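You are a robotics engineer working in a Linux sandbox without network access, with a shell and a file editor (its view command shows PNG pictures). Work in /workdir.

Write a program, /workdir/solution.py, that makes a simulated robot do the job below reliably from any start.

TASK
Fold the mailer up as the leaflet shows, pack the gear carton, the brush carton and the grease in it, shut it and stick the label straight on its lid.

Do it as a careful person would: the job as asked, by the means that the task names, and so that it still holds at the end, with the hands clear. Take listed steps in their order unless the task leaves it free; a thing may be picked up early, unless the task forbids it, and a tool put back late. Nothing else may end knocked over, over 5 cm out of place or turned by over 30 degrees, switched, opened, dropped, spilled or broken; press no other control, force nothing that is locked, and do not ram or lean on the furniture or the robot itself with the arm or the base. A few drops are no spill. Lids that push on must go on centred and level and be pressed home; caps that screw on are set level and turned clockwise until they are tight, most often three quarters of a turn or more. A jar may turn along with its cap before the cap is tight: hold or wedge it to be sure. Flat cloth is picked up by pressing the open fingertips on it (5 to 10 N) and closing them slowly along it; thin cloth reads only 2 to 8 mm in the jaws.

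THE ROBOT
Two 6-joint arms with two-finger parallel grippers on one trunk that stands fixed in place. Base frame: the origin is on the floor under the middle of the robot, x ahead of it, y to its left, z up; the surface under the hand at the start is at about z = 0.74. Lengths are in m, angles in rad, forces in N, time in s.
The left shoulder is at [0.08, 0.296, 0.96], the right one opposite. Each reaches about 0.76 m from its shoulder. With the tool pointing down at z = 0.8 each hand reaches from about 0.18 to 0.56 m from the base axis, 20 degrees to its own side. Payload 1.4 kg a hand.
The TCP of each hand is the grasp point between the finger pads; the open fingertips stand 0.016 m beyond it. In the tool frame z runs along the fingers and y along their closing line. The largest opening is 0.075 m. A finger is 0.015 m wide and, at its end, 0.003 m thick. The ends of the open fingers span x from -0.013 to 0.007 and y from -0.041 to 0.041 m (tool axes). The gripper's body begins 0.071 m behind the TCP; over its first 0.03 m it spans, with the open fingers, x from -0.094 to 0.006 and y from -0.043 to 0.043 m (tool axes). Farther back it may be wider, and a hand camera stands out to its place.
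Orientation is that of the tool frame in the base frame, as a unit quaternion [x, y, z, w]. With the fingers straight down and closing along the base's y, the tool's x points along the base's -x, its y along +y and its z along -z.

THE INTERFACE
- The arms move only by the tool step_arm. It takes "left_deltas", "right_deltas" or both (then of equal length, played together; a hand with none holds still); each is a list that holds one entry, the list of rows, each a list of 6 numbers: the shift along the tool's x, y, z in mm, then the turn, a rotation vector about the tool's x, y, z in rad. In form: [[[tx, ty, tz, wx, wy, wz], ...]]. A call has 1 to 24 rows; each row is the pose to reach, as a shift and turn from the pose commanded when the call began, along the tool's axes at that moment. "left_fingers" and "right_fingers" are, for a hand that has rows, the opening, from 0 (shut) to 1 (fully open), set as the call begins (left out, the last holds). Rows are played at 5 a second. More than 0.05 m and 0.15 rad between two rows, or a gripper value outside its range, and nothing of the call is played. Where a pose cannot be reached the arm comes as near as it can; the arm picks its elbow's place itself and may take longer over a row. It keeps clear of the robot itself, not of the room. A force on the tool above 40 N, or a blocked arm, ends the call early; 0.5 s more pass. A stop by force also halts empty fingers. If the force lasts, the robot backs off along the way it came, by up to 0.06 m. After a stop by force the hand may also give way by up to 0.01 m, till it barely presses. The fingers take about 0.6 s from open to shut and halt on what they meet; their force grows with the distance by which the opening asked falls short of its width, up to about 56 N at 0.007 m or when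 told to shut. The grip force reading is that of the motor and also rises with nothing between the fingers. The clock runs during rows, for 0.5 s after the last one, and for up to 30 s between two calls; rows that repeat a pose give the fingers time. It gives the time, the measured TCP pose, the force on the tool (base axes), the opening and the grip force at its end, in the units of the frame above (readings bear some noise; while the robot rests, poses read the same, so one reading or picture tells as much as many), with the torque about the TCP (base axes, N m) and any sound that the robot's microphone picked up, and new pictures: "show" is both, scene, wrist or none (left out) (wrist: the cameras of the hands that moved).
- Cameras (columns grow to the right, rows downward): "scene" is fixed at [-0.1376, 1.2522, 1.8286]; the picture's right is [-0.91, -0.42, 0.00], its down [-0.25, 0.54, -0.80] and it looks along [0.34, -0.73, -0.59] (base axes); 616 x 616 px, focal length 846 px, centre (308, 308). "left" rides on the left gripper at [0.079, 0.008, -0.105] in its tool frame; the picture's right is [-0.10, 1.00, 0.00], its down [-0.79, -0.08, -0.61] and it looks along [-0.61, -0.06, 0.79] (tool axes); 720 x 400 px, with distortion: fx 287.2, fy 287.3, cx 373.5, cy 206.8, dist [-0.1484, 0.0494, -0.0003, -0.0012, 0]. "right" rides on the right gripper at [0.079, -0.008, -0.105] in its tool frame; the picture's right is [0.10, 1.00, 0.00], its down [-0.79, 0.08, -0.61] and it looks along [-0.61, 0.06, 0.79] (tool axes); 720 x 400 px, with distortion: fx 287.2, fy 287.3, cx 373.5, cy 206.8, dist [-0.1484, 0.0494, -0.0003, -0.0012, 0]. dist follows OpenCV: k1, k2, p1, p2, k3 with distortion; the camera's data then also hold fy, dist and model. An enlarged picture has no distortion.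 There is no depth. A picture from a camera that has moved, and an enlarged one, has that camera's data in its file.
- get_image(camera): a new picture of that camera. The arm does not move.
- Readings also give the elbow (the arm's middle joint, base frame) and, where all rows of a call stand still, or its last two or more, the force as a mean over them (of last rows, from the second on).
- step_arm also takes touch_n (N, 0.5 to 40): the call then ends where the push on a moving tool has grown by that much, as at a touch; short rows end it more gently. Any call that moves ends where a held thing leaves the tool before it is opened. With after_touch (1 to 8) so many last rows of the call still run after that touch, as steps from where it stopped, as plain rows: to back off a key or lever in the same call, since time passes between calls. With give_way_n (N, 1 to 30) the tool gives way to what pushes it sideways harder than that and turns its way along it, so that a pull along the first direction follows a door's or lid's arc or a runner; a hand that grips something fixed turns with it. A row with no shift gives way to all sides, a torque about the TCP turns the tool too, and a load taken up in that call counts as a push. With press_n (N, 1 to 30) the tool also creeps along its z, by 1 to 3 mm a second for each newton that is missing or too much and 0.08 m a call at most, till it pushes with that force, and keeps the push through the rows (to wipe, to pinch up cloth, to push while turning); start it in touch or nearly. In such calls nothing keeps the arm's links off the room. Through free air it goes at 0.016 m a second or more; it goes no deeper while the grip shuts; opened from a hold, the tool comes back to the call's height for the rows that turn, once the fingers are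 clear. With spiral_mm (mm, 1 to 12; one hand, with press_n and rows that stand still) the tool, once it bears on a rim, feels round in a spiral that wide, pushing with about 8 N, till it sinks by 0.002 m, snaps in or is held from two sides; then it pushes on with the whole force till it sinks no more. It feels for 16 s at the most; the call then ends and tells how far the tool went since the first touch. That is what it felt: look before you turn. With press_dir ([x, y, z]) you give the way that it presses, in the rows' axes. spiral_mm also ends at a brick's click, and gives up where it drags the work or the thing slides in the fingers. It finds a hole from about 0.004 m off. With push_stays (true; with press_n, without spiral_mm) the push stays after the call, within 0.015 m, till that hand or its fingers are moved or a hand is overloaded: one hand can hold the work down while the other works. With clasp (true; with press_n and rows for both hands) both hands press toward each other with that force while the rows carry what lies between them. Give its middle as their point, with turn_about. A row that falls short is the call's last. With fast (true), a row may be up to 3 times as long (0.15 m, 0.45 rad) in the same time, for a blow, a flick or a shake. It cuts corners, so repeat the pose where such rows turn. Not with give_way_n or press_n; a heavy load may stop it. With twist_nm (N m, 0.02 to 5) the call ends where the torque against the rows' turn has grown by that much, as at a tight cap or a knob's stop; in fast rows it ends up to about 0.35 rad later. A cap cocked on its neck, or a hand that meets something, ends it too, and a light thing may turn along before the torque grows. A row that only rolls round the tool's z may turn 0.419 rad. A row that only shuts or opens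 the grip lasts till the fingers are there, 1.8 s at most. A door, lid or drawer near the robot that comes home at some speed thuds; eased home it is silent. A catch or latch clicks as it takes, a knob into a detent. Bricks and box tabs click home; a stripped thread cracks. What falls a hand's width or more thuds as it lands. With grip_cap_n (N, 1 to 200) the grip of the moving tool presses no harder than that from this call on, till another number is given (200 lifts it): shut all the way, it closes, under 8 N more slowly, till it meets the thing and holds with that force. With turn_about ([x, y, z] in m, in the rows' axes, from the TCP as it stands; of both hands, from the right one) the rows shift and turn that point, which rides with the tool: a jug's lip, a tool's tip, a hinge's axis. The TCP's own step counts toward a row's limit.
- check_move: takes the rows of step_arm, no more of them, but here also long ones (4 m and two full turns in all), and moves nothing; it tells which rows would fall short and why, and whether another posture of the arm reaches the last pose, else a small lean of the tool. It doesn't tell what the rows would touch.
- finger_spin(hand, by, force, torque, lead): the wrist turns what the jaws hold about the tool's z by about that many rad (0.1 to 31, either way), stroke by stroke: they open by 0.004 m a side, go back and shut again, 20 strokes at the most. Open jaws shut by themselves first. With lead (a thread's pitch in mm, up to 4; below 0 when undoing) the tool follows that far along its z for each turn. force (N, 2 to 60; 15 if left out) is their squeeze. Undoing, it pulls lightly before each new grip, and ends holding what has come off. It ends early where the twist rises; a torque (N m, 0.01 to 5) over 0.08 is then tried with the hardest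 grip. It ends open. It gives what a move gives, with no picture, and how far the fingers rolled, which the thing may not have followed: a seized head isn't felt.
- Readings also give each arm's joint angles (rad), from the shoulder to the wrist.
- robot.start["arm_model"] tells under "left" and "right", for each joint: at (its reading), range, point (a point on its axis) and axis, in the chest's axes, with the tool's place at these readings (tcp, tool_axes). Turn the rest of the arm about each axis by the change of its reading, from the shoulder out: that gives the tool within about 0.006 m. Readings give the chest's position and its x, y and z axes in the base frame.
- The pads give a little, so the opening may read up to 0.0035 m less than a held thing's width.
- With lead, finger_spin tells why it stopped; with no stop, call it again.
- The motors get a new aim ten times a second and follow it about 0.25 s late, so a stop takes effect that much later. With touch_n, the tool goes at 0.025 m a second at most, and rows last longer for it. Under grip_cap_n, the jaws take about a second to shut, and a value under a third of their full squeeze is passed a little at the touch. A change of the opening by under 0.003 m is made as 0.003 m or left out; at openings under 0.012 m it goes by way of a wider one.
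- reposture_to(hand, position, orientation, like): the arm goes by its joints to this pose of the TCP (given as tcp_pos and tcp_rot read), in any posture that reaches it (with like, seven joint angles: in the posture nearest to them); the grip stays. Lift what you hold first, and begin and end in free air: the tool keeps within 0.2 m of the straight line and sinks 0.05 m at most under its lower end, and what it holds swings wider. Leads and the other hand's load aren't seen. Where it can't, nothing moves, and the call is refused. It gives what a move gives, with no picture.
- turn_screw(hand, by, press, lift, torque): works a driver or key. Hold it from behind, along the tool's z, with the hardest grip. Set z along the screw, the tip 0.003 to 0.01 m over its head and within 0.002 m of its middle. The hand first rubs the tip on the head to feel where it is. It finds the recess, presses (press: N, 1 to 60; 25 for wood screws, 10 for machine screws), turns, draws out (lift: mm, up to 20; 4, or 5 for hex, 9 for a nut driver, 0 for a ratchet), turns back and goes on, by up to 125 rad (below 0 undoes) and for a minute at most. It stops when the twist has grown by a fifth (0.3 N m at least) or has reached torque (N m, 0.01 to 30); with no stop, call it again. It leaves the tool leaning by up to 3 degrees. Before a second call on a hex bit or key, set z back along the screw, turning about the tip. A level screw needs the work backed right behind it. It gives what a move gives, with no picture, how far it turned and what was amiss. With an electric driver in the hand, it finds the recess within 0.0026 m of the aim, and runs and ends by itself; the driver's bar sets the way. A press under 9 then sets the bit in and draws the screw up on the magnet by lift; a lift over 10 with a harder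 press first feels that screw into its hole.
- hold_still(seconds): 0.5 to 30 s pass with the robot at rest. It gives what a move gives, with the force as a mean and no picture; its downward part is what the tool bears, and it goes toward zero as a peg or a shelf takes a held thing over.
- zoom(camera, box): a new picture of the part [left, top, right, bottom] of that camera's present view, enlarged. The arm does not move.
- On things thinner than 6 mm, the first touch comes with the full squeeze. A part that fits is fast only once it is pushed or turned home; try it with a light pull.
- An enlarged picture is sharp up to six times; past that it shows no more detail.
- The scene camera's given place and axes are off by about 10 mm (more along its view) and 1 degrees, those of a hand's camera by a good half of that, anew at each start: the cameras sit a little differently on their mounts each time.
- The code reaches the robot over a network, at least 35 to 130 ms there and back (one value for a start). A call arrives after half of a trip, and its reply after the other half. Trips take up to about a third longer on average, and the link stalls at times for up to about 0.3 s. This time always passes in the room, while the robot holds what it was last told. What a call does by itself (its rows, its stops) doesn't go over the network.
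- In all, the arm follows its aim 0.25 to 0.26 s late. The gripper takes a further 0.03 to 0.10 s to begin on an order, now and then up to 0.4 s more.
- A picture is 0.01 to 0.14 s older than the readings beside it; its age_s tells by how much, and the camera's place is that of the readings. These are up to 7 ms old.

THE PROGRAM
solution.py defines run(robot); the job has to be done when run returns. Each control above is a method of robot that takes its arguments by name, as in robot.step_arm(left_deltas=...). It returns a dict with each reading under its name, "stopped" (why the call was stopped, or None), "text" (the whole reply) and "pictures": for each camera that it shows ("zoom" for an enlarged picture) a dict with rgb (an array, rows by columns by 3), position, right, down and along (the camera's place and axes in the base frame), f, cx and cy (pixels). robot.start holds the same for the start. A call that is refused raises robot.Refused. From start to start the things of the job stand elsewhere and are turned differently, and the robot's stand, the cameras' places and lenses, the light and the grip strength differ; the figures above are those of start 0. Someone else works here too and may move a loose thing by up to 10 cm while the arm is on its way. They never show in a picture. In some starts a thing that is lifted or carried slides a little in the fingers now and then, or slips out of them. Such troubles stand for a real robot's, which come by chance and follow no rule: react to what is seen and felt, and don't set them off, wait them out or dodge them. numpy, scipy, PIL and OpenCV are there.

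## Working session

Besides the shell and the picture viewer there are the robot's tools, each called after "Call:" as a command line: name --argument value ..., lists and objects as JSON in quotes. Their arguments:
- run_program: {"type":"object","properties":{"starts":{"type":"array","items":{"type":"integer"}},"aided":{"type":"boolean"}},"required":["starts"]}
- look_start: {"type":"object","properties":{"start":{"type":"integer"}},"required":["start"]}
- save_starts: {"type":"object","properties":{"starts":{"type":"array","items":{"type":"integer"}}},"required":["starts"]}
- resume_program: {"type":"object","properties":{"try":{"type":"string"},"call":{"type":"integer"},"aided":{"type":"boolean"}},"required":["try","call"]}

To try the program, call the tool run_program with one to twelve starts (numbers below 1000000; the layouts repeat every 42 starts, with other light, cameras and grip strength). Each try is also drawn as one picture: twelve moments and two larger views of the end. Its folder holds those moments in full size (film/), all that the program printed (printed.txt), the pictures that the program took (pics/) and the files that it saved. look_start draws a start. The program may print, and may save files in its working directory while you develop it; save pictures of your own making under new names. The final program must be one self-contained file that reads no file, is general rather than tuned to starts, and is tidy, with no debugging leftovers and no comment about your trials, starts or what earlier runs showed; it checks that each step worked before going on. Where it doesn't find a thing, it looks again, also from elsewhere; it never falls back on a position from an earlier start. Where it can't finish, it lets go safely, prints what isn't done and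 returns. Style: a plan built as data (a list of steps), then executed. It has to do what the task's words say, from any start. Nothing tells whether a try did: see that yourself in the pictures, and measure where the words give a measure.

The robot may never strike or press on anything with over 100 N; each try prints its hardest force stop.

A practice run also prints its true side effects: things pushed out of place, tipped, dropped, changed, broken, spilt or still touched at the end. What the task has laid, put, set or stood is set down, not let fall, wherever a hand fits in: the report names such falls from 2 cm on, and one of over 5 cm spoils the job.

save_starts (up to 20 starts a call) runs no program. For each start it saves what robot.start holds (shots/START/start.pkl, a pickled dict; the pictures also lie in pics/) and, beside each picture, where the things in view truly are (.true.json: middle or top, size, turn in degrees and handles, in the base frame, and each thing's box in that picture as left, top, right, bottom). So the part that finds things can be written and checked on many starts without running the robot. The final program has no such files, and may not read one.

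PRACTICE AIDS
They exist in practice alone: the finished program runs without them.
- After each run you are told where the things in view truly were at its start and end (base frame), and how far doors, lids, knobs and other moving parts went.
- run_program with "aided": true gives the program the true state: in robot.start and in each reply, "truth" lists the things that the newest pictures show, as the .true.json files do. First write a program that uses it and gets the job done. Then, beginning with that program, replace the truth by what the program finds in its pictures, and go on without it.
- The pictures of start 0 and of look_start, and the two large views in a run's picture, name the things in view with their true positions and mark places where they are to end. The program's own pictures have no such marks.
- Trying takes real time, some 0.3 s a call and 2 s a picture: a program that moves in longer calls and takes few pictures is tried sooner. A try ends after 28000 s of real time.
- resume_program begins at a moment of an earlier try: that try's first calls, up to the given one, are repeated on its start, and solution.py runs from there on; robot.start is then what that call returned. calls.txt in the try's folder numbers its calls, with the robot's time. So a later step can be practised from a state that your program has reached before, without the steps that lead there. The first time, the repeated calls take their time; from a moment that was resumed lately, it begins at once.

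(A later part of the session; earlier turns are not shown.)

```bash
cd /workdir; cat dev/harness.py dev/truth.py; cat dev/data.py; cat /tmp/p.py
```

```text
import sys,types,time,io,traceback,hashlib
SINGLES=['FLOOR_PIN','FLAP_PIN','WALL_PINCH','TUCK_PINCH','BACKSTOP','CLASP','NO_PUSH','NO_LOAD']
def _singles(): return {**{n:globals()[n] for n in SINGLES},'B0':BRIDGES[0],'B1':BRIDGES[1]}
class Pk(pickle.Pickler):
    def persistent_id(s,o):
        if isinstance(o,Spy): return 'spy'
        if isinstance(o,(type,types.FunctionType)) and globals().get(o.__name__) is o: return 'g:'+o.__name__
        for n,v in s.singles.items():
            if v is o: return n
class Upk(pickle.Unpickler):
    def persistent_load(s,k): return globals().get('SPY') if k=='spy' else globals()[k[2:]] if k[:2]=='g:' else _singles()[k]
def dump(o,path):
    with open(path,'wb') as f: p=Pk(f); p.singles=_singles(); p.dump(o)
def load(path): return Upk(open(path,'rb')).load()
def say(*a):
    with open('log.txt','a') as f: print(*a,file=f)
def short(k): return ''.join(w[0] for w in k.split()) if ' ' in k else k
def fmt(v,d=0): return '['+' '.join(f'{x:.{d}f}' for x in v)+']'
class Spy:
    def __init__(s,robot,n=0):
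        s._r=robot; s.n=n; s.start=robot.start; s.Refused=robot.Refused; s.truth={}; s.pics=0; s.seen(robot.start)
    def seen(s,r):
        s.now={t['name']:t for t in r.get('truth',[])}; s.truth.update(s.now); s.t=r.get('t',getattr(s,'t',0))
    def __getattr__(s,name):
        def call(**kw):
            if time.time()-T0>REAL_LIMIT: raise KeyboardInterrupt
            r=getattr(s._r,name)(**kw); s.n+=1; s.seen(r); s.pics+=name in('zoom','get_image')
            if r.get('stopped'): say('   !!',s.n,r['stopped'][:90])
            for line in r['text'].split('\n'):
                if 'sound' in line or 'heard' in line or 'click' in line or 'thud' in line or 'reach' in line: say('   >>',s.n,line[:120])
            return r
        return call
    def angles(s): return {NAMES[k]:t['now'] for k,t in s.truth.items() if k in NAMES}
def tbox(job,th=None):
    th=SPY.truth if th is None else th
    if 'mailer' not in th: return None
    keep={n:t for n,t in SPY.now.items() if n=='mailer' or NAMES.get(n) in('front','back','left outer','right outer')}
    T=true_box(keep) if len(keep)>=3 and 'mailer' in keep else flat_pose(*th['mailer']['centre'][:2],th['mailer']['yaw']*DEG,0.7414)
    T=getattr(job,'gauge',np.eye(4))@T; T[2,3]=BENCH+CARD/2; return T
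def pos(T): return fmt([T[0,3]*1e3,T[1,3]*1e3,wrap(heading(T)+np.pi/2)/DEG])
def off(A,B): D=inverse(A)@B; return fmt(np.r_[D[:2,3]*1e3,heading(D)/DEG],1)
def wrap_method(cls,name,before=None,after=None):
    old=getattr(cls,name)
    def new(s,*a,**k):
        if before: before(s,*a,**k)
        r=old(s,*a,**k)
        if after: after(s,r,*a,**k)
        return r
    setattr(cls,name,new)
def tag_view(rig,view,*a,**k): view.call=SPY.n; view.truth=dict(SPY.now)
wrap_method(Rig,'look',after=tag_view); wrap_method(Rig,'zoom',after=tag_view)
EXPECT={}
def angle_text(a,ref=None):
    return ' '.join(f'{short(k)}={v:.0f}' for k,v in a.items() if abs(v-EXPECT.get(k,0))>1.5)
def log_verify(job,name,move,tip,push):
    if 'DRY' in globals(): return
    a=job.rig.arms[name]; B=job.room.box; t=''
    if SPY.now:
        now={NAMES[k]:v['now'] for k,v in SPY.now.items() if k in NAMES}; t=angle_text(now); EXPECT.update({k:v for k,v in now.items() if abs(v-EXPECT.get(k,0))>1.5})
        if 'mailer' in SPY.now: t+=' box'+off(B,tbox(job))+(f" tilt {SPY.now['mailer'].get('tilt')}" if SPY.now['mailer'].get('tilt') else '')
    say('     .',SPY.n,name[0].upper(),fmt(apply(inverse(B),a.tip[:3,3])*1e3+[0,0,1.4]),'m'+fmt(B[:3,:3].T@(a.aim-a.tip)[:3,3]*1e3),'F'+fmt(B[:3,:3].T@a.force),f'w{a.width*1e3:.1f}',t)
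wrap_method(Job,'verify',before=log_verify)
def record(job,kind,views,**more):
    if 'DRY' in globals(): return
    rec=dict(kind=kind,n=SPY.n,views=[dict(call=v.call,camera=v.camera,frame=v.frame,truth=v.truth) for v in views],box=job.room.box,angles=dict(job.room.angles),
        balls={h:job.pilot.bulk(h)[0] for h in HANDS},tips={h:a.tip for h,a in job.rig.arms.items()},widths={h:a.width for h,a in job.rig.arms.items()},
        tbox=tbox(job),tangles=SPY.angles(),gauge=getattr(job,'gauge',None),holders=job.holders,phase=PHASE[0],items={k:v.frame for k,v in job.room.items.items()},label=job.room.label,**more)
    with open('records.pkl','ab') as f: pickle.dump(rec,f)
PHASE=['']
_measure=Job.measure
class FakeFit:
    def unseen(s,c): return []
def measure(job,sightings,creases=()):
    if 'DRY' in globals(): return FakeFit()
    views=[s.view for s in sightings]
    record(job,'measure',views,creases=list(creases),locked=set(job.locked),vballs=[s.balls for s in sightings],doubts=[s.doubt for s in sightings]); before=job.room.box
    t0=time.process_time(); fit=_measure(job,sightings,creases); text=f'{time.process_time()-t0:.1f}s '
    text+=f'sc {fit.score:.0f} ag {fit.agreement:.2f} '+''.join(f'?{short(k)} ' for k in fit.unseen(creases)) if fit else 'UNSOUND '
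    if SPY.truth:
        ta=SPY.angles(); text+='err'+off(tbox(job),job.room.box)+' '+' '.join(f'{short(k)}={v:.0f}({ta[k]:.0f})' for k,v in job.room.angles.items() if k in ta and (abs(v-ta[k])>4 or k in creases))
    else: text+=' '.join(f'{short(k)}={v:.0f}' for k,v in job.room.angles.items() if k in creases)
    say('   measure',[v.call for v in views],pos(job.room.box),'moved'+off(before,job.room.box),text)
    return fit
Job.measure=measure
def log_locate(job,r,item):
    t=SPY.truth.get(item); say('   located',item,item in job.packed,t and hasattr(job,'gauge') and fmt(apply(inverse(tbox(job)),apply(job.gauge,t['centre']))*1e3),t and t.get('tilt'))
wrap_method(Job,'locate',after=log_locate)
_sol=Stick.seen_on_lid
def sol(job):
    r=_sol(job); say('   on lid',None if r is None else off(np.eye(4),r),SPY.n); return r
Stick.seen_on_lid=staticmethod(sol)
def describe(grip): return f"{grip.cast.worker[0].upper()}{grip.cast.side:+d} {type(grip.hold).__name__ if grip.hold else '-'}"
def log_route(f,r):
    say(f'   route {time.process_time()-f.t0:.1f}s from',pos(f.job.room.box))
    for ph,st in list(zip(f.plan,f.stops))[:ROUTE_LINES[0]]: say('       ',ph.title[:30].ljust(30),describe(st.grip),pos(st.box),f'{st.rehearsal.margins(f.job.room,st.box[None])[0]*1e3:.0f}',[describe(l.grip)+f' {len(l.boxes)}' for l in st.legs] or '')
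    ROUTE_LINES[0]=3
ROUTE_LINES=[20]
wrap_method(Foreman,'route',before=lambda f:setattr(f,'t0',time.process_time()),after=log_route)
def checkpoint(f):
    title=f.plan[0].title
    if title!=PHASE[0]:
        PHASE[0]=title; say(f'## {title} | call {SPY.n} t {SPY.t:.0f} pics {SPY.pics} cpu {time.process_time():.0f} real {time.time()-T0:.0f}')
        if STOP_AT and title.startswith(STOP_AT): raise KeyboardInterrupt
        if 'DRY' not in globals() and SAVE:
            for st in f.stops:
                for r in [st.rehearsal]+[l.rehearsal for l in st.legs]: r.fields={}
            rp=f.job.rig.reply; f.job.rig.reply=None; dump((f.job,f.stops,len(f.plan),SPY.n,SPY.truth),f'ck_{SPY.n}.pkl'); f.job.rig.reply=rp
wrap_method(Foreman,'arrive',before=checkpoint)
wrap_method(Job,'take',before=lambda j,g:g!=j.grip and g.hold and say('  take',describe(g),SPY.n))
wrap_method(Job,'carry',before=lambda j,l:say('  carry to',pos(l.boxes[-1]),SPY.n))
wrap_method(Job,'set_aside',before=lambda j,n,*a:say('  set aside',n,SPY.n),after=lambda j,r,n,*a:say('  put at',pos(j.room.items[n].frame)))
wrap_method(Job,'feel',after=lambda j,r,*a:say('   felt',fmt(r[:3,3]*1e3,1),SPY.n))
_jf=Arm.joints_for
def jf(s,tip,near):
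    q,m=_jf(s,tip,near)
    if m<0.03: say('   reach',s.name,round(m,3),fmt(q,2),'near',fmt(near,2),'ideal',fmt(s.linkage.joints(tip[None])[0],2),'err',fmt(s.errors[:6],2))
    return q,m
Arm.joints_for=jf
wrap_method(Job,'let_go',before=lambda j:say('  let go',SPY.n))
def log_notice(j,r,name,view):
    t=view.truth.get(name); T=j.room.label@pose([0,0.04,0]) if name=='label' and r else j.room.items[name].frame if r else None
    say('   notice',name,view.call,r and pos(T),off(j.gauge@flat_pose(*t['centre'][:2],t['yaw']*DEG),T) if r and t and hasattr(j,'gauge') else '')
wrap_method(Job,'notice',after=log_notice)
for c_ in(Fold,Pack,Stick): wrap_method(c_,'perform',before=lambda s,j,g,a:say('  do',getattr(getattr(s,'script',None),'__name__',getattr(s,'item','label')),getattr(s,'fixed','') or '',describe(g),'try',a,SPY.n))
_print=print
def print(*a,**k):
    if 'file' in k: return _print(*a,**k)
    say('!!!!',*a); _print(str(a[0])[:120]); SETBACKS[0]-=1
    if SETBACKS[0]<=0: raise KeyboardInterrupt
_get_ready=get_ready
def get_ready(job):
    if RESUME: return
    key=hashlib.md5(np.array(SPY.start['pictures']['scene']['position']).tobytes()).hexdigest()[:8]+'.pkl' if CACHE else ''
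    if CACHE and os.path.exists('/workdir/dev/cache/'+key):
        old=load('/workdir/dev/cache/'+key)
        for h,a in job.rig.arms.items(): a.mount=old.rig.arms[h].mount; a.set_errors(old.rig.arms[h].errors); a.resync()
        job.survey.__dict__.update({**old.survey.__dict__,'arms':job.rig.arms}); job.room.__dict__.update({**old.room.__dict__,'arms':job.rig.arms})
        job.pilot.ceiling=BENCH+0.06
        for h in HANDS: job.park(h)
        job.pilot.ceiling=BENCH; job.look('scene')
    else:
        _get_ready(job)
        if CACHE: rp=job.rig.reply; job.rig.reply=None; dump(job,'cache_'+key); job.rig.reply=rp
    if SPY.truth: job.gauge=job.room.box@inverse(true_box(SPY.truth)); say('gauge',off(true_box(SPY.truth),job.room.box))
    r=job.room; say('edge',round(r.edge,3),'leaflet',pos(r.leaflet.frame),r.leaflet.size.round(2),'pinch',label_pinch_for(r))
_run=run; _Job=Job; _Foreman=Foreman; RESUME=None; STOP_AT=None; SAVE=True; CK=None
def run(robot):
    global SPY,T0,RESUME
    SPY=Spy(robot); T0=time.time()
    if robot.start['t']>0:
        job,stops,count,SPY.n,truth=RESUME=load(CK); SPY.truth={**truth,**SPY.truth}; job.rig.reply=robot.start
        for h,a in job.rig.arms.items(): assert np.abs(a.read[:3,3]-robot.start[h+'_tcp_pos']).max()<0.002 or 'text' in robot.start,'wrong call'
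        _Job.__new__=staticmethod(lambda cls,*a:job); _Job.__init__=lambda s,r:None
        def init(s,job,plan): s.job,s.plan,s.stops=job,list(plan)[-count:],(stops if KEEP_ROUTE else [])
        _Foreman.__init__=init
    try: _run(SPY)
    except KeyboardInterrupt: pass
    except Exception: say(traceback.format_exc()); raise
    finally: say(f'## end call {SPY.n} t {SPY.t:.0f} pics {SPY.pics} cpu {time.process_time():.0f} real {time.time()-T0:.0f}')
KEEP_ROUTE=True; CACHE=False; REAL_LIMIT=1e9; SETBACKS=[99]

import json,pickle,os
np.set_printoptions(precision=2,suppress=True,linewidth=200)
def true_things(s):
    th={}
    for c in ['scene','left','right']:
        for t in json.load(open(f'/workdir/shots/{s%42}/pics/000_{c}.true.json'))['things']: th[t['name']]=t
    return th
NAMES={'mailer front wall':'front','mailer back wall':'back','mailer lid':'lid','mailer tuck flap':'tuck'}
for s_ in('left','right'):
    for a_,b_ in(('front ear',)*2,('back ear',)*2,('outer wall','outer'),('wall top','top'),('inner wall','inner'),('lid wing','wing')): NAMES[f'mailer {s_} {a_}']=f'{s_} {b_}'
PIV={'front':(0,-56.5),'back':(0,56.5),'lid':(0,114.5),'tuck':(0,224.2)}
for g_,s_ in((1,'right'),(-1,'left')):
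    for n_,p_ in {'front ear':(90,-86.2),'back ear':(90,86.15),'outer':(93.2,0),'top':(151.3,0),'inner':(158.1,0),'wing':(82.2,167.7)}.items(): PIV[s_+' '+n_]=(g_*p_[0],p_[1])
def true_box(th):
    A=[(0,0)];B=[th['mailer']['centre'][:2]]
    for n,t in th.items():
        if n in NAMES: A.append(PIV[NAMES[n]]);B.append(t['pivot'][:2])
    A=np.array(A)*MM;B=np.array(B); a=A-A.mean(0);b=B-B.mean(0)
    yaw=np.arctan2((a[:,0]*b[:,1]-a[:,1]*b[:,0]).sum(),(a*b).sum())
    T=flat_pose(0,0,yaw,0.7414); T[:2,3]=B.mean(0)-T[:2,:2]@A.mean(0); return T
def draw_rim(view,frame,S=2):
    im=cv2.resize(view.rgb[...,::-1],None,fx=S,fy=S,interpolation=cv2.INTER_CUBIC)
    for p in view.project(RIM_POINTS,frame):
        if np.isfinite(p).all() and abs(p).max()<3000: cv2.circle(im,tuple(np.round(((p+.5)*S-.5)*16).astype(int)),12,(255,0,255),-1,cv2.LINE_AA,4)
    return im
exec(open('/workdir/dev/lib.py').read())
import glob,json,pickle
from PIL import Image
def records(run):
    d=f'/workdir/runs/{run}'; out=[]
    calls=[int(l.split()[0]) for l in open(d+'/calls.txt') if l.split()[-1] in('get_image','zoom')]
    files=sorted([f for f in glob.glob(d+'/pics/*.png') if not os.path.basename(f).startswith('000')],key=lambda f:int(os.path.basename(f).split('_')[0]))
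    fn=dict(zip(calls[-len(files):],files))
    with open(d+'/records.pkl','rb') as f:
        try:
            while 1:
                r=pickle.load(f); r['run']=run
                for v in r['views']: v['file']=fn[v['call']]
                out.append(r)
        except EOFError: pass
    return out
def view_of(v):
    p=json.load(open(v['file'][:-4]+'.json')); p['rgb']=np.array(Image.open(v['file']).convert('RGB')); w=View(p); w.frame=v['frame']; w.camera=v['camera']; return w
def overlay(view,box,angles,colour=(0,255,255),img=None,k=1):
    img=cv2.resize(view.rgb,None,fx=k,fy=k,interpolation=cv2.INTER_CUBIC) if img is None else img
    fr={n:box@f for n,f in panel_frames(angles).items()}
    for n,(*_,o) in PANELS.items():
        p,_=_edge_samples(o,2.5); P=apply(fr[n],np.c_[p*MM,0*p[:,0]]); P=P[~card_hides(fr,view.frame[:3,3],P,2*MM)]
        for u in view.project(P):
            if np.isfinite(u).all(): cv2.circle(img,(int((u[0]+.5)*k),int((u[1]+.5)*k)),0,colour,-1)
    return img
def sheet(imgs,cols,path,h=400):
    imgs=[cv2.resize(i,None,fx=h/i.shape[0],fy=h/i.shape[0],interpolation=cv2.INTER_AREA) if i.shape[0]!=h else i for i in imgs]
    rows=[np.hstack(imgs[i:i+cols]) for i in range(0,len(imgs),cols)]; w=max(r.shape[1] for r in rows)
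    Image.fromarray(np.vstack([np.pad(r,((0,0),(0,w-r.shape[1]),(0,0))) for r in rows])).save(path)
import re
def sub(f,a,b):
    s=open(f).read(); assert s.count(a)==1,(f,a,s.count(a)); open(f,'w').write(s.replace(a,b))
def cut(f,a,z,b):
    s=open(f).read(); i=s.index(a); j=s.index(z,i+1) if z else len(s); open(f,'w').write(s[:i]+b+s[j:])
```

```bash
cd /workdir; cat src/l_fit.py; grep -n "^def \|^class \|^[A-Z_]* =" src/k_things.py src/c_view.py
```

```text
# ---------------------------------------------------------------- measuring the half-folded mailer

def _panel_edges(spacing=5.0):
    """Points all round every panel of the flat pattern: the panel's number, the point, the edge's direction."""
    samples = [_edge_samples(outline, spacing) for *_, outline in PANELS.values()]
    points, normals = (np.pad(np.vstack(part), ((0, 0), (0, 1))) for part in zip(*samples))
    return np.repeat(np.arange(len(PANELS)), [len(p) for p, _ in samples]), points * MM, np.cross(UP, normals)


def _swings(crease, panel):
    return panel is not None and (panel == crease or _swings(crease, PANELS[panel][0]))


EDGE_PANELS, EDGE_POINTS, EDGE_WAYS = _panel_edges()
SWINGS = np.array([[_swings(crease, panel) for panel in PANELS] for crease in CREASES])
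HINGES = np.array([[np.r_[PANELS[crease][1], 0] * MM, np.r_[PANELS[crease][2], 0]] for crease in CREASES])

# The edges that a picture should show. Where the card ends against something else, the normal points out of it.
Edges = namedtuple("Edges", "panels points pixels normals outline scale")


class Sighting:
    """A picture of the mailer, with the balls of the arms as they then stood."""

    def __init__(self, view, balls, doubt):
        self.view, self.doubt = view, doubt
        eye = view.frame[:3, 3]
        self.balls = balls[np.linalg.norm(balls[:, :3] - eye, axis=1) > balls[:, 3] + 0.015] - [0, 0, 0, 0.002]
        rgb = view.smooth
        light = np.log(rgb[..., 0] + rgb[..., 1] + 40)
        gy, gx = np.gradient(light)
        self.tensor = cv2.GaussianBlur(np.dstack([gx * gx, 2 * gx * gy, gy * gy]), (0, 0), 1.1)
        dark = (rgb.max(-1) < 95) & (np.ptp(rgb, axis=-1) < 0.16 * rgb.max(-1) + 4)
        dark = cv2.morphologyEx(dark.astype(np.uint8), cv2.MORPH_OPEN, np.ones((5, 5), np.uint8)) > 0
        self.layers = np.dstack([rgb[..., 0] - rgb[..., 1], is_card(rgb), is_bench(rgb) & ~dark, dark]).astype(np.float32)

    def edges(self, box, stack, chosen):
        """The chosen edge points that lie in the open, for the mailer at this pose."""
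        view, camera = self.view, inverse(box) @ self.view.frame
        eye, frames = camera[:3, 3], stack[EDGE_PANELS[chosen]]
        points = np.einsum("nij,nj->ni", frames[:, :3, :3], EDGE_POINTS[chosen]) + frames[:, :3, 3]
        ways = np.einsum("nij,nj->ni", frames[:, :3, :3], EDGE_WAYS[chosen])
        across = np.cross(unit(points - eye), ways)
        keep = view.holds(view.project(points, camera), 4) & (np.linalg.norm(across, axis=1) > 0.3)
        keep &= card_hits(stack, eye, points)[1] > -2.5 * MM
        keep[keep] = ~balls_hide(self.balls[None], view.frame[None, :3, 3], apply(box, points[keep]))[0]
        panels, points, ways, across, faces = EDGE_PANELS[chosen][keep], points[keep], ways[keep], unit(across[keep]), frames[keep, :3, 2]
        beside = points + np.array([1.5, 4, -1.5, -4])[:, None, None] * MM * across
        hit, behind = (part.reshape(4, -1) for part in card_hits(stack, eye, beside.reshape(-1, 3)))
        side = (hit[:2] < 0).all(0) * 1.0 - ((hit[2:] < 0).all(0) & (hit[:2] >= 0).any(0))
        bend = np.abs((stack[hit[0], :3, 2] * stack[hit[2], :3, 2]).sum(1))
        step = np.abs((behind[0] - behind[2]) * (unit(points - eye) * faces).sum(1))
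        inner = (hit >= 0).all(0) & (hit[0] != hit[2]) & ((bend < 0.85) | (step > 0.008))
        across *= np.where(side < 0, -1, 1)[:, None]
        points += (np.abs(side) * np.sign((faces * across).sum(1)) * CARD / 2)[:, None] * faces
        pixels, ahead, out = view.project(points + MM * np.array([0 * ways, ways, across]), camera)
        normals = unit((ahead - pixels) @ [[0, 1], [-1, 0]])
        scale = ((out - pixels) * normals).sum(1)
        keep = ((side != 0) | inner) & np.isfinite(scale)
        return Edges(*(part[keep] for part in (panels, points, pixels, normals * np.sign(scale)[:, None], side != 0, np.abs(scale))))

    def match(self, edges, reach):
        """For each edge point: how many pixels off the picture shows the edge, how clearly, and its vote on the model."""
        if not len(edges.points):
            return np.zeros((3, 0))
        steps = np.arange(-reach - 3, reach + 3.01, 0.5)
        grid = (edges.pixels[:, None] + steps[:, None] * edges.normals[:, None]).astype(np.float32)
        tint, card, bench, dark = np.moveaxis(cv2.remap(self.layers, grid, None, cv2.INTER_LINEAR, None, cv2.BORDER_REPLICATE), -1, 0)
        x, y = edges.normals.T
        energy = np.einsum("nsk,kn->ns", cv2.remap(self.tensor, grid, None, cv2.INTER_LINEAR), [x * x, x * y, y * y])
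        cardless = 1 - np.maximum(card[:, 10:-2], card[:, 12:]) - dark[:, 10:-2]
        ends = (tint[:, 4:-8] - tint[:, 8:-4]).clip(0) / 22 * (np.maximum(card[:, :-12], card[:, 3:-9]) > 0.4) * (cardless > 0.4)
        folds = np.sqrt(energy[:, 6:-6].clip(0)) / 0.045 * (np.minimum(card[:, :-12], card[:, 12:]) > 0.4)
        strength = np.where(edges.outline[:, None], ends, folds)
        before, here, after = strength[:, :-2], strength[:, 1:-1], strength[:, 2:]
        peaks = np.minimum(here, 1.3) * (here >= before) * (here >= after) * (1 - 0.5 * (steps[7:-7] / reach) ** 2)
        k, best, middle = np.arange(len(peaks)), peaks.argmax(1), len(steps) // 2
        offset = steps[7:-7][best] + 0.25 * ((before - after) / np.minimum(before - 2 * here + after, -1e-3))[k, best].clip(-1, 1)
        clarity = peaks[k, best].clip(0, 1)
        hidden = (dark[:, [0, middle, -1]].max(1) > 0.5) | (card[:, 0] + bench[:, 0] < 0.3)
        vote = np.where(edges.outline, clarity - 0.45, 0.6 * (clarity - 0.5))
        return offset, clarity, np.where(bench[:, 0] > 0.5, -1.0, np.where(hidden, vote.clip(0), vote))

    def cover(self, points):
        """For sets of points in the base frame: how many of each set show as card, less those that show as bench."""
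        grid = np.nan_to_num(self.view.project(points), nan=-99).astype(np.float32)
        return cv2.remap(cv2.GaussianBlur(self.layers[..., 1] - self.layers[..., 2], (0, 0), 2), grid, None, cv2.INTER_LINEAR).sum(1)


def likely_places(sightings, box, angles, count=3):
    """Poses of the mailer near this one at which it best covers the card in the pictures."""
    points = np.vstack([apply(frame, CARD_POINTS[name]) for name, frame in panel_frames(angles).items()])[::17]
    shifts = np.arange(-0.12, 0.121, 0.01)
    places = np.array(list(product(shifts, shifts, np.arange(-42, 43, 6) * DEG))) + [*box[:2, 3], heading(box)]
    boxes = flat_poses(places)
    spread = points @ boxes[:, :3, :3].swapaxes(1, 2) + boxes[:, None, :3, 3]
    worth = sum(sighting.cover(spread) for sighting in sightings)
    for _ in range(count):
        best = worth.argmax()
        yield boxes[best]
        worth[np.abs((places - places[best]) / [0.025, 0.025, 10 * DEG]).max(1) < 1] = -np.inf


class MailerFit:
    """The mailer's pose and crease angles, fitted to the edges in some pictures.
    Loose creases may be at any angle, locked ones are known, and the rest is probably as expected."""

    def __init__(self, sightings, box, angles, loose=(), locked=()):
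        self.sightings, self.box, self.angles = sightings, box, {crease: angles.get(crease, 0.0) for crease in CREASES}
        self.expected, self.offsets = dict(self.angles), np.zeros((len(sightings), 6))
        self.leeway = np.array([0.5 if crease in locked else 8.0 if crease in loose else 4.0 for crease in CREASES])
        free = [crease for crease in CREASES if crease not in locked and "top" not in crease]
        loose = [crease for crease in free if crease in loose]
        self.refine((14, 9, 5), self.fixed_by(loose), 0.4)
        for k, crease in enumerate(loose):
            self.scan(crease, self.fixed_by(loose[k + 1:]))
        self.refine((8, 5, 3), self.fixed_by(()))
        for _ in range(4):
            self.tally()
            doubted = [crease for crease in free if self.against[crease] > 6 + 0.3 * self.support[crease]]
            if not doubted:
                break
            before = self.score, self.box, dict(self.angles), dict(self.expected), self.offsets
            free.remove(doubted[0])
            self.scan(doubted[0], self.fixed_by(()))
            self.refine((6, 3), self.fixed_by(()))
            if self.tally() < before[0]:
                _, self.box, self.angles, self.expected, self.offsets = before
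        self.refine((3,), self.fixed_by(()))
        self.tally()

    @staticmethod
    def fixed_by(creases):
        """The panels that none of these creases swings."""
        return ~SWINGS[[crease in creases for crease in CREASES]].any(0)

    @property
    def flat(self):
        return flat_pose(*self.box[:2, 3], heading(self.box), BENCH + CARD / 2)

    @property
    def sound(self):
        return self.score > 45 and self.agreement > 0.68 - 0.0003 * self.score

    def unseen(self, creases):
        """Those of the creases whose angle rests on too little of the pictures."""
        return [crease for crease in creases if self.support[crease] < 5 and "top" not in crease and "inner" not in crease]

    def votes(self, angles, chosen, reach):
        """The panel and the vote of each chosen edge point that shows."""
        stack = panel_stack(angles)
        edges = [sighting.edges(self.box @ nudge(offset), stack, chosen) for sighting, offset in zip(self.sightings, self.offsets)]
        return (np.concatenate([part.panels for part in edges]),
                np.concatenate([sighting.match(part, reach)[2] for sighting, part in zip(self.sightings, edges)]))

    def tally(self):
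        """Add up the votes for and against what each crease swings; returns their sum over the whole mailer."""
        panels, votes = self.votes(self.angles, np.ones(len(EDGE_PANELS), bool), 2)
        swung = SWINGS[:, panels]
        self.support, self.against = (dict(zip(CREASES, swung @ part.clip(0))) for part in (votes, -votes))
        self.score, self.agreement = votes.sum(), votes.clip(0).sum() / max(np.abs(votes).sum(), 1)
        return self.score

    def scan(self, crease, panels):
        """Try a crease at all angles, judging by those of these panels that it swings."""
        chosen = (panels & SWINGS[CREASES.index(crease)])[EDGE_PANELS]
        chosen[np.flatnonzero(chosen)[::2]] = chosen.sum() < 120
        if "inner" in crease:
            tried = [{crease: 0.55 * roll, PANELS[crease][0]: 0.45 * roll} for roll in range(-6, 190, 4)]
        else:
            tried = [{crease: angle} for angle in range(-12, 125, 2 if crease == "back" else 3)]
        worth = [self.votes({**self.angles, **change}, chosen, 4)[1].sum() + 2 * (abs(change[crease] - self.expected[crease]) < 12)
                 for change in tried]
        self.angles.update(tried[np.argmax(worth)])
        self.expected.update(tried[np.argmax(worth)])
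        self.refine((5,), panels)

    def refine(self, reaches, panels, give=1.0):
        """Gauss-Newton steps on the edges of these panels. Each picture may see the mailer a little offset."""
        chosen, count = panels[EDGE_PANELS], len(CREASES)
        doubts = [sighting.doubt * np.repeat([MM, 0.2 * DEG], 3) for sighting in self.sightings]
        firmness = np.concatenate([give * self.leeway, [0.02, 0.02, 0.5 * MM, 0.4 * DEG, 0.4 * DEG, 0.1], *doubts]) ** -2.0
        for reach in reaches:
            stack = panel_stack(self.angles)
            rows, misses, weights, noise = map(np.concatenate, zip(*(self.equations(k, stack, chosen, reach)
                                                                     for k in range(len(self.sightings)))))
            now = np.r_[[self.angles[crease] - self.expected[crease] for crease in CREASES],
                        twist(inverse(self.flat) @ self.box), self.offsets.ravel()]
            step = np.zeros(len(now))
            for _ in range(4):
                weighted = rows.T * weights / (1 + ((misses - rows @ step) / np.maximum(noise, reach / 4)) ** 2) ** 2
                step = np.linalg.solve(weighted @ rows + np.diag(firmness), weighted @ misses - firmness * now)
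            self.angles = {crease: self.angles[crease] + change for crease, change in zip(CREASES, step)}
            self.box, self.offsets = self.box @ nudge(step[count:count + 6]), self.offsets + step[count + 6:].reshape(-1, 6)

    def equations(self, k, stack, chosen, reach):
        """For picture k: how each edge point moves with the unknowns, how far it is off, its weight and its noise."""
        sighting, box, count = self.sightings[k], self.box @ nudge(self.offsets[k]), len(CREASES)
        edges = sighting.edges(box, stack, chosen)
        miss, clarity, _ = sighting.match(edges, reach)
        moved = sighting.view.project(edges.points + np.eye(3)[:, None] * MM, inverse(box) @ sighting.view.frame)
        slope = np.nan_to_num(((moved - edges.pixels) * edges.normals).sum(-1).T / MM)
        torque = np.cross(edges.points, slope)
        origins, axes = np.einsum("cij,ckj->kci", stack[1:, :3, :3], HINGES)
        rows = np.zeros((len(miss), count + 6 + self.offsets.size))
        rows[:, :count] = (torque @ axes.T + slope @ np.cross(origins + stack[1:, :3, 3], axes).T) * SWINGS.T[edges.panels] * DEG
        rows[:, count:count + 6] = rows[:, count + 6 + 6 * k:count + 12 + 6 * k] = np.c_[slope, torque]
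        noise = np.hypot(0.5, 0.5 * edges.scale) * np.where(edges.outline, 1, 1.7)
        return rows, miss, (clarity - 0.3).clip(0) / (2 * noise) ** 2, noise
src/k_things.py:5:def _cuboid(x, y, z):
src/k_things.py:9:def _disc(diameter, z):
src/k_things.py:13:def orange(rgb):
src/k_things.py:17:def blue(rgb):
src/k_things.py:21:def white(rgb):
src/k_things.py:25:def vivid_green(rgb):
src/k_things.py:33:KINDS = {
src/k_things.py:42:ITEMS = ("gear carton", "brush carton", "grease")
src/k_things.py:43:YAWS = np.arange(0, 180, 0.5) * DEG
src/k_things.py:44:COMPASS = np.array([np.cos(np.arange(48) * np.pi / 24), np.sin(np.arange(48) * np.pi / 24)])
src/k_things.py:47:def match_outline(outline, eye, shape, ground):
src/k_things.py:60:def spot(view, kind, low, high, ground=BENCH):
src/k_things.py:84:def bench_limits(views):
src/c_view.py:5:class View:
src/c_view.py:49:def is_card(rgb):
src/c_view.py:54:def is_bench(rgb):
src/c_view.py:59:def find_rim(view, frame, reach):
src/c_view.py:85:def fit_camera(view, frame, reaches=(8, 4, 2, 2)):
src/c_view.py:102:def top_view(view, frame, z, origin, shape, cell):
src/c_view.py:110:def search_blank(view, frame, keep=3):
src/c_view.py:133:def lock_on_blank(view, frame, blank=None):
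src/c_view.py:145:def rim_agrees(view, frame, covariance, quality):
```

```bash
cd /workdir; for s in 0 1 2 3 4 5 6 7 8 9 10 11; do echo "S$s: $(grep '^##' runs/070_start$s/log.txt | sed -e 's/## //' -e 's/ | call /@/' -e 's/ t .*//' -e 's/ the / /g' | tr '\n' ';')"; done; grep -h "^!!!!" runs/070_start*/log.txt | cut -c1-130 | sort | uniq -c | sort -rn | head -40
```

```text
S0: lift front wall@64;lift back wall@144;raise front wall@195;raise back wall@224;turn in right ears@248;turn in left ears@289;roll and lock left wall@337;roll and lock right wall@399;pack three items@512;turn in lid's right wing@590;turn in lid's left wing@637;lower lid@671;tuck flap in@685;end call 772;
S1: lift front wall@71;lift back wall@112;raise front wall@140;raise back wall@169;turn in right ears@193;turn in left ears@232;roll and lock left wall@277;roll and lock right wall@326;pack three items@377;end call 446;
S2: lift front wall@65;lift back wall@104;raise front wall@129;raise back wall@172;turn in right ears@196;turn in left ears@238;roll and lock left wall@283;roll and lock right wall@330;pack three items@457;turn in lid's right wing@524;turn in lid's left wing@567;lower lid@599;tuck flap in@612;end call 698;
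S3: lift front wall@67;lift back wall@125;raise front wall@181;raise back wall@237;turn in right ears@261;turn in left ears@303;roll and lock left wall@347;end call 444;
S4: lift front wall@65;lift back wall@97;raise front wall@130;raise back wall@156;end call 384;
S5: lift front wall@65;lift back wall@116;raise front wall@154;raise back wall@185;turn in right ears@240;turn in left ears@278;roll and lock left wall@317;end call 495;
S6: lift front wall@73;lift back wall@112;raise front wall@134;raise back wall@163;turn in right ears@245;turn in left ears@285;roll and lock left wall@329;roll and lock right wall@394;pack three items@469;turn in lid's right wing@538;turn in lid's left wing@581;lower lid@616;tuck flap in@630;end call 713;
S7: lift front wall@65;end call 134;
S8: lift front wall@82;lift back wall@160;raise front wall@219;raise back wall@269;turn in right ears@294;turn in left ears@337;roll and lock left wall@387;roll and lock right wall@494;pack three items@559;turn in lid's right wing@635;turn in lid's left wing@683;lower lid@717;tuck flap in@731;end call 813;
S9: lift front wall@67;lift back wall@130;raise front wall@158;raise back wall@184;turn in right ears@208;turn in left ears@249;roll and lock left wall@292;roll and lock right wall@333;end call 518;
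S10: lift front wall@64;lift back wall@139;raise front wall@167;raise back wall@193;turn in right ears@217;turn in left ears@259;roll and lock left wall@299;roll and lock right wall@387;pack three items@470;turn in lid's right wing@532;turn in lid's left wing@582;lower lid@617;tuck flap in@630;end call 706;
S11: lift front wall@66;lift back wall@134;raise front wall@165;raise back wall@191;turn in right ears@215;turn in left ears@266;roll and lock left wall@309;roll and lock right wall@352;pack three items@437;turn in lid's right wing@539;turn in lid's left wing@583;lower lid@616;tuck flap in@630;end call 711;
     24 !!!! Setback at 'tuck the flap in': the mailer can't be made out
      5 !!!! Setback at 'raise the back wall': the card doesn't stay as it should
      3 !!!! Setback at 'roll and lock the right wall': stopped in row 2 (right hand): the force on the tool passed its limit at 40 N (the
      3 !!!! Setback at 'roll and lock the left wall': the mailer can't be made out
      3 !!!! Setback at 'roll and lock the left wall': the left hand has no proper grip
      2 !!!! Stopped because the mailer can't be made out. Not done: tuck the flap in, press the lid home, stick the label on.
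      2 !!!! Setback at 'pack the three items': the gear carton can't be gripped where it lies
      2 !!!! Setback at 'lift the front wall': stopped in row 10 (right hand): the held thing left the tool; the commanded pose is now the
      1 !!!! Stopped because the mailer can't be made out. Not done: roll and lock the left wall, roll and lock the right wall, pack the t
      1 !!!! Stopped because the left hand has no proper grip. Not done: roll and lock the left wall, roll and lock the right wall, pack t
      1 !!!! Stopped because the gear carton can't be gripped where it lies. Not done: pack the three items, turn in the lid's right wing,
      1 !!!! Stopped because the card doesn't stay as it should. Not done: roll and lock the right wall, pack the three items, turn in the
      1 !!!! Stopped because the card doesn't stay as it should. Not done: raise the back wall, turn in the right ears, turn in the left e
      1 !!!! Stopped because stopped in row 21 (right hand): the held thing left the tool; the commanded pose is now the measured one. Not
      1 !!!! Setback at 'roll and lock the right wall': the right hand has no proper grip
      1 !!!! Setback at 'roll and lock the right wall': the right hand fell short of its path
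      1 !!!! Setback at 'roll and lock the right wall': the card doesn't stay as it should
      1 !!!! Setback at 'roll and lock the right wall': stopped in row 9 (right hand): the force on the tool passed its limit at 40 N (the
      1 !!!! Setback at 'roll and lock the right wall': stopped in row 3 (right hand): the force on the tool passed its limit at 47 N (the
      1 !!!! Setback at 'roll and lock the left wall': the left hand fell short of its path
      1 !!!! Setback at 'roll and lock the left wall': stopped in row 2 (left hand): the force on the tool passed its limit at 40 N (the r
      1 !!!! Setback at 'pack the three items': the gear carton is nowhere to be seen
      1 !!!! Setback at 'pack the three items': stopped in row 15 (left hand): the held thing left the tool; the commanded pose is now the
      1 !!!! Setback at 'lift the front wall': the right hand has no proper grip
      1 !!!! Setback at 'lift the front wall': the right hand fell short of its path
      1 !!!! Setback at 'lift the front wall': the left hand has no proper grip
      1 !!!! Setback at 'lift the front wall': stopped in row 3 (right hand): the held thing left the tool; the commanded pose is now the 
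      1 !!!! Setback at 'lift the front wall': stopped in row 21 (right hand): the held thing left the tool; the commanded pose is now the
      1 !!!! Setback at 'lift the back wall': the left hand has no proper grip
```

```bash
cd /workdir; sed -n '/^## roll and lock the left/,/^## pack/p' runs/070_start0/log.txt | cut -c1-170 | head -130
```

```text
## roll and lock the left wall | call 337 t 746 pics 85 cpu 84 real 1460
  carry to [374 42 0] 337
     . 340 R [2 -57 37] m[-0 3 -0] F[-0 0 -1] w2.6  box[-34.4 11.0 -15.4]
     . 341 R [56 -55 36] m[-1 4 1] F[0 0 -8] w2.6  box[3.2 1.6 -0.4]
   measure [344, 345, 346] [375 38 0] moved[4.0 0.8 -0.2] 0.9s sc 289 ag 0.86 err[0.8 -0.7 0.2] 
  do raise_side_moves  L-1 WallPinch try 0 346
     . 349 L [-235 -27 57] m[1 0 -0] F[1 1 -1] w0.0  box[-0.9 0.6 -0.0]
     . 350 R [52 -35 81] m[-1 1 1] F[0 0 1] w2.6 front=79 box[-2.8 7.1 0.2] tilt 23
     . 351 L [-201 -27 6] m[3 1 1] F[2 1 -1] w0.0  box[-1.8 7.4 -0.0] tilt 23
     . 352 R [52 -47 41] m[-1 -5 -2] F[-0 -1 -1] w2.6 li=4 front=88 lt=5 lo=8 box[0.8 11.6 -1.8] tilt 2
     . 352 L [-202 -14 11] m[-2 4 0] F[0 0 1] w0.0  box[0.8 11.6 -1.8] tilt 2
     . 353 R [54 -49 36] m[-3 -3 1] F[-0 -1 -8] w2.6 front=89 back=72 box[3.6 10.2 -1.8]
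     . 354 L [-87 -9 100] m[-0 -1 -2] F[1 0 -1] w0.0 lt=7 lo=89 box[3.6 10.3 -1.8]
     . 356 L [-203 -12 113] m[1 2 -0] F[1 1 -1] w0.0 li=1 lt=1 lo=47 box[3.6 10.2 -1.8]
   measure [359, 360, 361] [384 34 -2] moved[3.8 9.5 -1.7] 1.4s sc 231 ag 0.78 err[0.3 -0.6 -0.0] lo=47(47)
  do square_back_moves  L-1 WallPinch try 0 361
     . 364 L [-117 127 103] m[-0 2 -1] F[-0 0 -0] w0.0  box[-0.3 0.6 0.0]
     . 365 L [-117 50 123] m[-1 2 -0] F[-1 -1 0] w0.0 lw=6 front=92 box[-0.4 0.0 -0.1] tilt 3
     . 368 L [-168 104 130] m[0 1 -1] F[-0 -1 -0] w0.0 front=89 lw=2 back=86 box[-0.3 0.3 0.2]
   measure [370, 371, 372] [384 34 -1] moved[0.2 0.3 0.1] 1.8s sc 259 ag 0.83 err[0.4 -0.0 -0.1] back=87(86) rfe=79(83)
  do lock_side_moves  L-1 WallPinch try 0 372
     . 374 L [-200 -11 45] m[0 1 0] F[1 1 -0] w51.9  box[-0.6 0.0 0.1]
     . 375 L [-120 -12 90] m[-0 2 -1] F[2 1 -2] w51.9 lo=89 box[-0.7 0.0 0.1]
     . 376 L [-92 -7 85] m[0 4 1] F[1 1 -3] w51.7 li=12 lt=39 lbe=91 box[-0.7 0.0 0.1]
     . 377 L [-83 -6 57] m[4 3 2] F[-0 0 -2] w51.9 lt=92 li=11 box[-0.7 0.0 0.1]
     . 378 L [-80 -2 45] m[3 -2 -1] F[-1 -1 -2] w48.0 lt=98 li=22 box[-0.7 0.0 0.1]
     . 379 L [-75 -1 34] m[-3 -2 -3] F[-0 0 -4] w42.0 li=33 box[-0.6 0.0 0.1]
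     . 380 L [-78 -3 20] m[-3 -1 -1] F[-0 -0 -2] w37.2 li=49 box[-0.6 0.0 0.1]
     . 381 L [-81 -5 20] m[-2 1 1] F[-1 -1 1] w27.7 li=59 lfe=89 box[-1.0 0.0 0.2]
     . 382 L [-86 -4 21] m[-1 1 0] F[-1 -0 -0] w20.0 li=80 lt=85 box[-1.0 0.0 0.2]
   !! 383 stopped in row 2 (left hand): the held thing left the tool; the commanded pose is now the 
     . 385 L [-91 -4 21] m[2 1 1] F[0 0 -0] w14.3 li=108 lt=70 box[-3.7 0.5 1.0]
     . 386 L [-94 -4 20] m[3 1 1] F[0 -0 -1] w8.8 li=107 lt=74 box[-3.7 0.5 1.0]
     . 387 L [-92 -4 21] m[1 1 1] F[0 -0 -12] w8.8  box[-3.7 0.5 1.0]
     . 388 L [-92 -4 21] m[2 1 1] F[0 -0 -12] w8.8  box[-3.7 0.5 1.0]
     . 389 L [-94 -16 12] m[4 12 10] F[-1 0 -3] w11.7 li=101 lt=79 box[-3.7 0.2 1.3]
     . 390 L [-93 -8 18] m[3 4 3] F[-0 0 1] w11.7  box[-3.7 0.2 1.3]
     . 392 L [-90 -5 20] m[1 1 1] F[-0 0 0] w14.7  box[-3.7 0.2 1.3]
   >> 393 heard: click, click
     . 393 L [-94 -6 19] m[3 3 3] F[0 -0 -1] w8.8  box[-4.0 0.2 1.4]
     . 394 L [-93 -6 20] m[3 2 2] F[-0 -0 1] w27.7 li=98 box[-4.0 -0.1 1.4]
     . 395 L [-90 -3 117] m[-1 -0 -0] F[-0 -0 0] w27.7  box[-4.0 -0.1 1.4]
   measure [397, 398, 399] [384 37 -0] moved[-3.3 -0.1 1.1] 1.9s sc 268 ag 0.87 err[0.4 -0.0 -0.4] rfe=88(83) lo=90(90) lt=71(81) li=90(98)
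## roll and lock the right wall | call 399 t 874 pics 97 cpu 94 real 1672
  take R+1 WallPinch 399
     . 400 R [52 -59 37] m[-1 -2 0] F[-1 -1 0] w2.6 back=88 box[-1.1 -2.5 0.3]
     . 401 R [53 -62 35] m[-2 1 2] F[-0 -0 1] w27.5  box[-1.1 -2.5 0.3]
     . 402 R [53 -63 115] m[-2 2 2] F[-1 0 -0] w27.5  box[-1.1 -2.5 0.3]
   measure [406, 407] [383 37 -0] moved[0.3 -1.4 0.3] 0.2s sc 175 ag 0.85 err[1.4 1.4 0.2] rfe=87(83)
     . 408 L [-52 -59 68] m[-0 1 -1] F[0 0 -1] w31.9  box[-1.4 -1.3 -0.2]
     . 409 L [-53 -60 38] m[1 2 -1] F[0 0 -1] w31.9  box[-1.4 -1.3 -0.2]
     . 410 L [-54 -57 39] m[2 1 -2] F[1 0 -2] w2.6  box[-1.4 -1.6 0.5]
     . 411 L [-53 -57 38] m[1 0 -1] F[1 0 -10] w2.6  box[-1.4 -1.3 0.6]
  carry to [374 142 38] 411
     . 412 L [-112 -86 38] m[0 1 -1] F[1 1 -2] w2.6  box[-106.1 -10.2 38.6]
     . 413 L [-53 -57 38] m[0 0 -1] F[1 0 -10] w2.6  box[-1.6 -0.0 0.7]
   measure [415, 416, 417] [374 142 38] moved[0.1 -0.3 0.5] 0.8s sc 166 ag 0.73 err[1.6 -0.3 -0.2] rfe=87(83)
  do raise_side_moves  R+1 WallPinch try 0 417
     . 419 R [235 -30 53] m[-1 4 4] F[-0 0 1] w0.0  box[-1.6 0.3 0.2]
     . 420 L [-52 -31 80] m[-0 0 -1] F[-0 -0 -0] w2.6 front=91 box[-0.7 5.6 0.1] tilt 24
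     . 421 R [199 -31 3] m[-1 5 4] F[-0 1 0] w0.0  box[-0.2 6.4 -0.0] tilt 24
     . 422 L [-56 -52 39] m[3 -4 -0] F[1 -1 -2] w2.6 ri=4 rt=4 ro=8 box[-7.1 7.3 2.0] tilt 1
     . 422 R [201 -17 9] m[3 7 3] F[-0 1 1] w0.0  box[-7.1 7.3 2.0] tilt 1
     . 423 L [-56 -52 38] m[3 -4 -1] F[2 -0 -12] w2.6  box[-7.1 7.3 2.0] tilt 1
     . 424 R [87 -13 93] m[0 3 5] F[-1 0 1] w0.0 ri=5 rt=6 rfe=89 ro=89 box[-7.1 7.3 2.0]
     . 426 R [201 -14 109] m[1 4 5] F[0 0 1] w0.0 ri=1 rt=1 box[-6.9 7.2 1.8]
   measure [428, 429, 430] [375 150 40] moved[-5.2 6.4 2.0] 1.6s sc 131 ag 0.68 err[1.7 -0.8 0.2] ro=47(89)
  do lock_side_moves  R+1 WallPinch try 0 430
     . 432 R [197 -13 39] m[2 3 6] F[1 0 1] w51.9 ro=46 box[-1.6 0.8 -0.3]
     . 433 R [119 -14 83] m[2 4 5] F[-0 -1 1] w51.7 lt=81 ro=89 box[-1.4 0.6 -0.1]
     . 434 R [95 -12 79] m[-3 8 7] F[-2 1 -2] w51.7 rt=40 ri=13 box[-1.4 0.6 -0.1]
     . 435 R [86 -11 52] m[-7 7 6] F[-0 1 -2] w51.9 rt=99 rbe=90 box[-1.4 0.6 -0.1]
     . 436 R [80 -6 44] m[-3 2 0] F[1 1 -3] w48.0 ri=20 box[-1.4 0.6 -0.1]
     . 437 R [74 -7 28] m[4 4 3] F[0 -1 -2] w42.0 ri=35 box[-1.4 0.6 -0.1]
     . 438 R [78 -9 14] m[3 5 5] F[0 -0 -2] w36.1 ri=50 box[-1.4 0.6 -0.1]
     . 439 R [82 -9 15] m[1 5 7] F[0 -1 1] w26.8 ri=60 box[-1.2 0.4 -0.1]
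   !! 440 stopped in row 3 (right hand): the held thing left the tool; the commanded pose is now the
     . 442 R [88 -9 18] m[-1 5 4] F[-0 0 -1] w18.5 ri=109 rt=70 box[-0.7 0.1 -0.7]
     . 443 R [89 -6 20] m[0 2 2] F[0 0 0] w14.5  box[-0.7 0.1 -0.7]
     . 444 R [91 -8 18] m[-0 5 4] F[-0 1 -2] w8.6  box[-0.7 0.1 -0.7]
     . 445 R [90 -9 16] m[1 6 6] F[0 -0 -11] w8.6  box[-0.7 0.1 -0.7]
     . 446 R [90 -9 16] m[1 6 6] F[0 -1 -11] w8.6  box[-0.7 0.1 -0.7]
     . 447 R [90 -15 13] m[0 11 9] F[0 -0 -5] w11.7  box[-0.3 -0.2 -0.9]
     . 448 R [90 -7 20] m[0 3 2] F[0 0 -0] w11.7  box[-0.3 -0.2 -0.9]
     . 450 R [89 -6 20] m[1 3 2] F[0 0 -0] w14.5  box[-0.3 -0.2 -0.9]
     . 451 R [91 -6 20] m[-0 3 2] F[0 -0 -2] w8.6  box[-0.3 -0.2 -0.9]
     . 452 R [89 -8 17] m[1 4 5] F[0 -0 -11] w8.6  box[-0.3 -0.2 -0.9]
     . 453 R [89 -8 17] m[1 4 5] F[0 -0 -11] w8.6  box[-0.3 -0.2 -0.9]
     . 454 R [89 -15 12] m[1 11 10] F[1 -0 -4] w11.0  box[-0.1 -0.4 -0.8]
     . 455 R [90 -14 13] m[0 11 9] F[0 0 1] w11.0  box[-0.1 -0.4 -0.8]
     . 457 R [88 -10 17] m[1 6 5] F[0 0 0] w14.1  box[-0.1 -0.4 -0.8]
     . 458 R [91 -9 16] m[-0 5 6] F[0 -1 -1] w8.8  box[0.1 -0.5 -1.0]
     . 459 R [90 -10 14] m[0 7 8] F[0 -1 -10] w8.8  box[0.1 -0.5 -1.0]
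     . 460 R [90 -10 14] m[0 7 8] F[0 -1 -10] w8.8  box[0.3 -0.7 -0.9]
     . 461 R [92 -14 10] m[-1 11 12] F[0 -1 -4] w13.6  box[0.3 -0.7 -0.9]
     . 462 R [90 -9 17] m[0 5 5] F[0 -1 1] w13.6  box[0.3 -0.7 -0.9]
     . 464 R [89 -8 17] m[1 4 5] F[0 -0 1] w13.6  box[0.3 -0.7 -0.9]
     . 465 R [92 -8 17] m[-1 4 5] F[0 -0 -1] w8.8 ri=111 box[0.3 -0.7 -0.9]
     . 466 R [91 -9 15] m[-0 6 7] F[0 -1 -11] w8.8  box[0.3 -0.7 -0.9]
     . 467 R [91 -9 15] m[-0 6 7] F[0 -1 -11] w8.8  box[0.5 -0.9 -0.9]
     . 468 R [90 -15 11] m[0 11 11] F[0 0 -5] w10.6 ri=109 box[0.5 -0.9 -0.9]
     . 469 R [91 -15 12] m[-1 12 10] F[0 1 1] w10.6  box[0.5 -0.9 -0.9]
     . 471 R [91 -7 18] m[-0 4 4] F[0 -0 1] w28.6  box[0.7 -0.7 -1.1]
     . 472 R [91 -5 115] m[-0 1 2] F[0 0 0] w28.6  box[0.7 -0.7 -1.1]
   measure [474, 475, 476] [375 148 40] moved[1.1 -1.6 -0.9] 1.7s sc 106 ag 0.67 err[0.2 -0.7 0.5] ro=90(90) rt=75(70) ri=93(108)
  do lock_side_moves  R+1 WallPinch try 1 476
     . 478 R [89 -5 70] m[2 1 2] F[0 -1 1] w36.1  box[0.0 0.9 -0.5]
     . 479 R [90 -5 22] m[1 1 0] F[0 -0 -0] w36.1  box[0.0 0.9 -0.5]
     . 480 R [90 -6 21] m[0 2 1] F[0 0 -0] w18.9  box[0.0 0.9 -0.5]
     . 481 R [89 -5 21] m[0 1 1] F[0 -0 0] w14.1  box[0.0 0.9 -0.5]
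     . 482 R [91 -6 21] m[-1 2 1] F[-0 0 -2] w8.6 rt=73 box[0.2 0.8 -0.3]
     . 483 R [90 -7 18] m[0 3 3] F[0 -0 -11] w8.6  box[0.2 0.8 -0.3]
     . 484 R [90 -7 18] m[0 3 4] F[0 -0 -11] w8.6  box[0.2 0.8 -0.3]
     . 485 R [91 -13 13] m[-0 10 9] F[0 -1 -4] w11.7 rt=70 box[0.4 0.6 -0.2]
     . 486 R [92 -8 17] m[-1 5 5] F[0 -1 1] w11.7  box[0.4 0.6 -0.2]
     . 488 R [90 -8 17] m[-1 4 5] F[0 -1 1] w14.5  box[0.6 0.5 -0.3]
     . 489 R [91 -9 15] m[-1 6 6] F[0 -1 -0] w8.6 rt=72 box[0.8 0.3 -0.5]
     . 490 R [89 -11 14] m[1 7 8] F[0 -1 -10] w8.6  box[0.8 0.3 -0.5]
     . 491 R [89 -11 13] m[1 7 8] F[0 -1 -10] w8.6  box[0.8 0.3 -0.5]
     . 492 R [91 -14 11] m[-1 10 10] F[0 -1 -4] w10.8 ri=103 rt=76 box[0.8 0.3 -0.5]
     . 493 R [91 -8 16] m[-1 5 6] F[0 -0 1] w10.8  box[0.8 0.3 -0.5]
     . 495 R [89 -7 17] m[1 3 5] F[0 -0 1] w13.6  box[0.8 0.3 -0.5]
     . 496 R [91 -9 15] m[-1 6 7] F[-0 -1 -0] w9.0 rt=79 box[0.8 0.3 -0.5]
     . 497 R [90 -11 13] m[1 7 9] F[0 -1 -10] w9.0  box[0.8 0.3 -0.5]
     . 498 R [90 -11 13] m[1 7 9] F[0 -1 -10] w9.0  box[0.8 0.3 -0.5]
     . 499 R [93 -13 11] m[-2 10 11] F[0 -1 -4] w13.0 ri=100 box[0.8 0.3 -0.5]
     . 500 R [92 -8 15] m[-1 4 7] F[0 -1 2] w13.0  box[0.8 0.3 -0.5]
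     . 502 R [90 -8 16] m[-1 4 6] F[0 -1 2] w13.0  box[0.8 0.3 -0.5]
     . 503 R [92 -8 15] m[-1 4 7] F[0 -1 0] w8.8  box[1.0 0.1 -0.7]
     . 504 R [91 -9 13] m[-0 5 9] F[0 -2 -9] w8.8  box[1.2 -0.0 -0.7]
```

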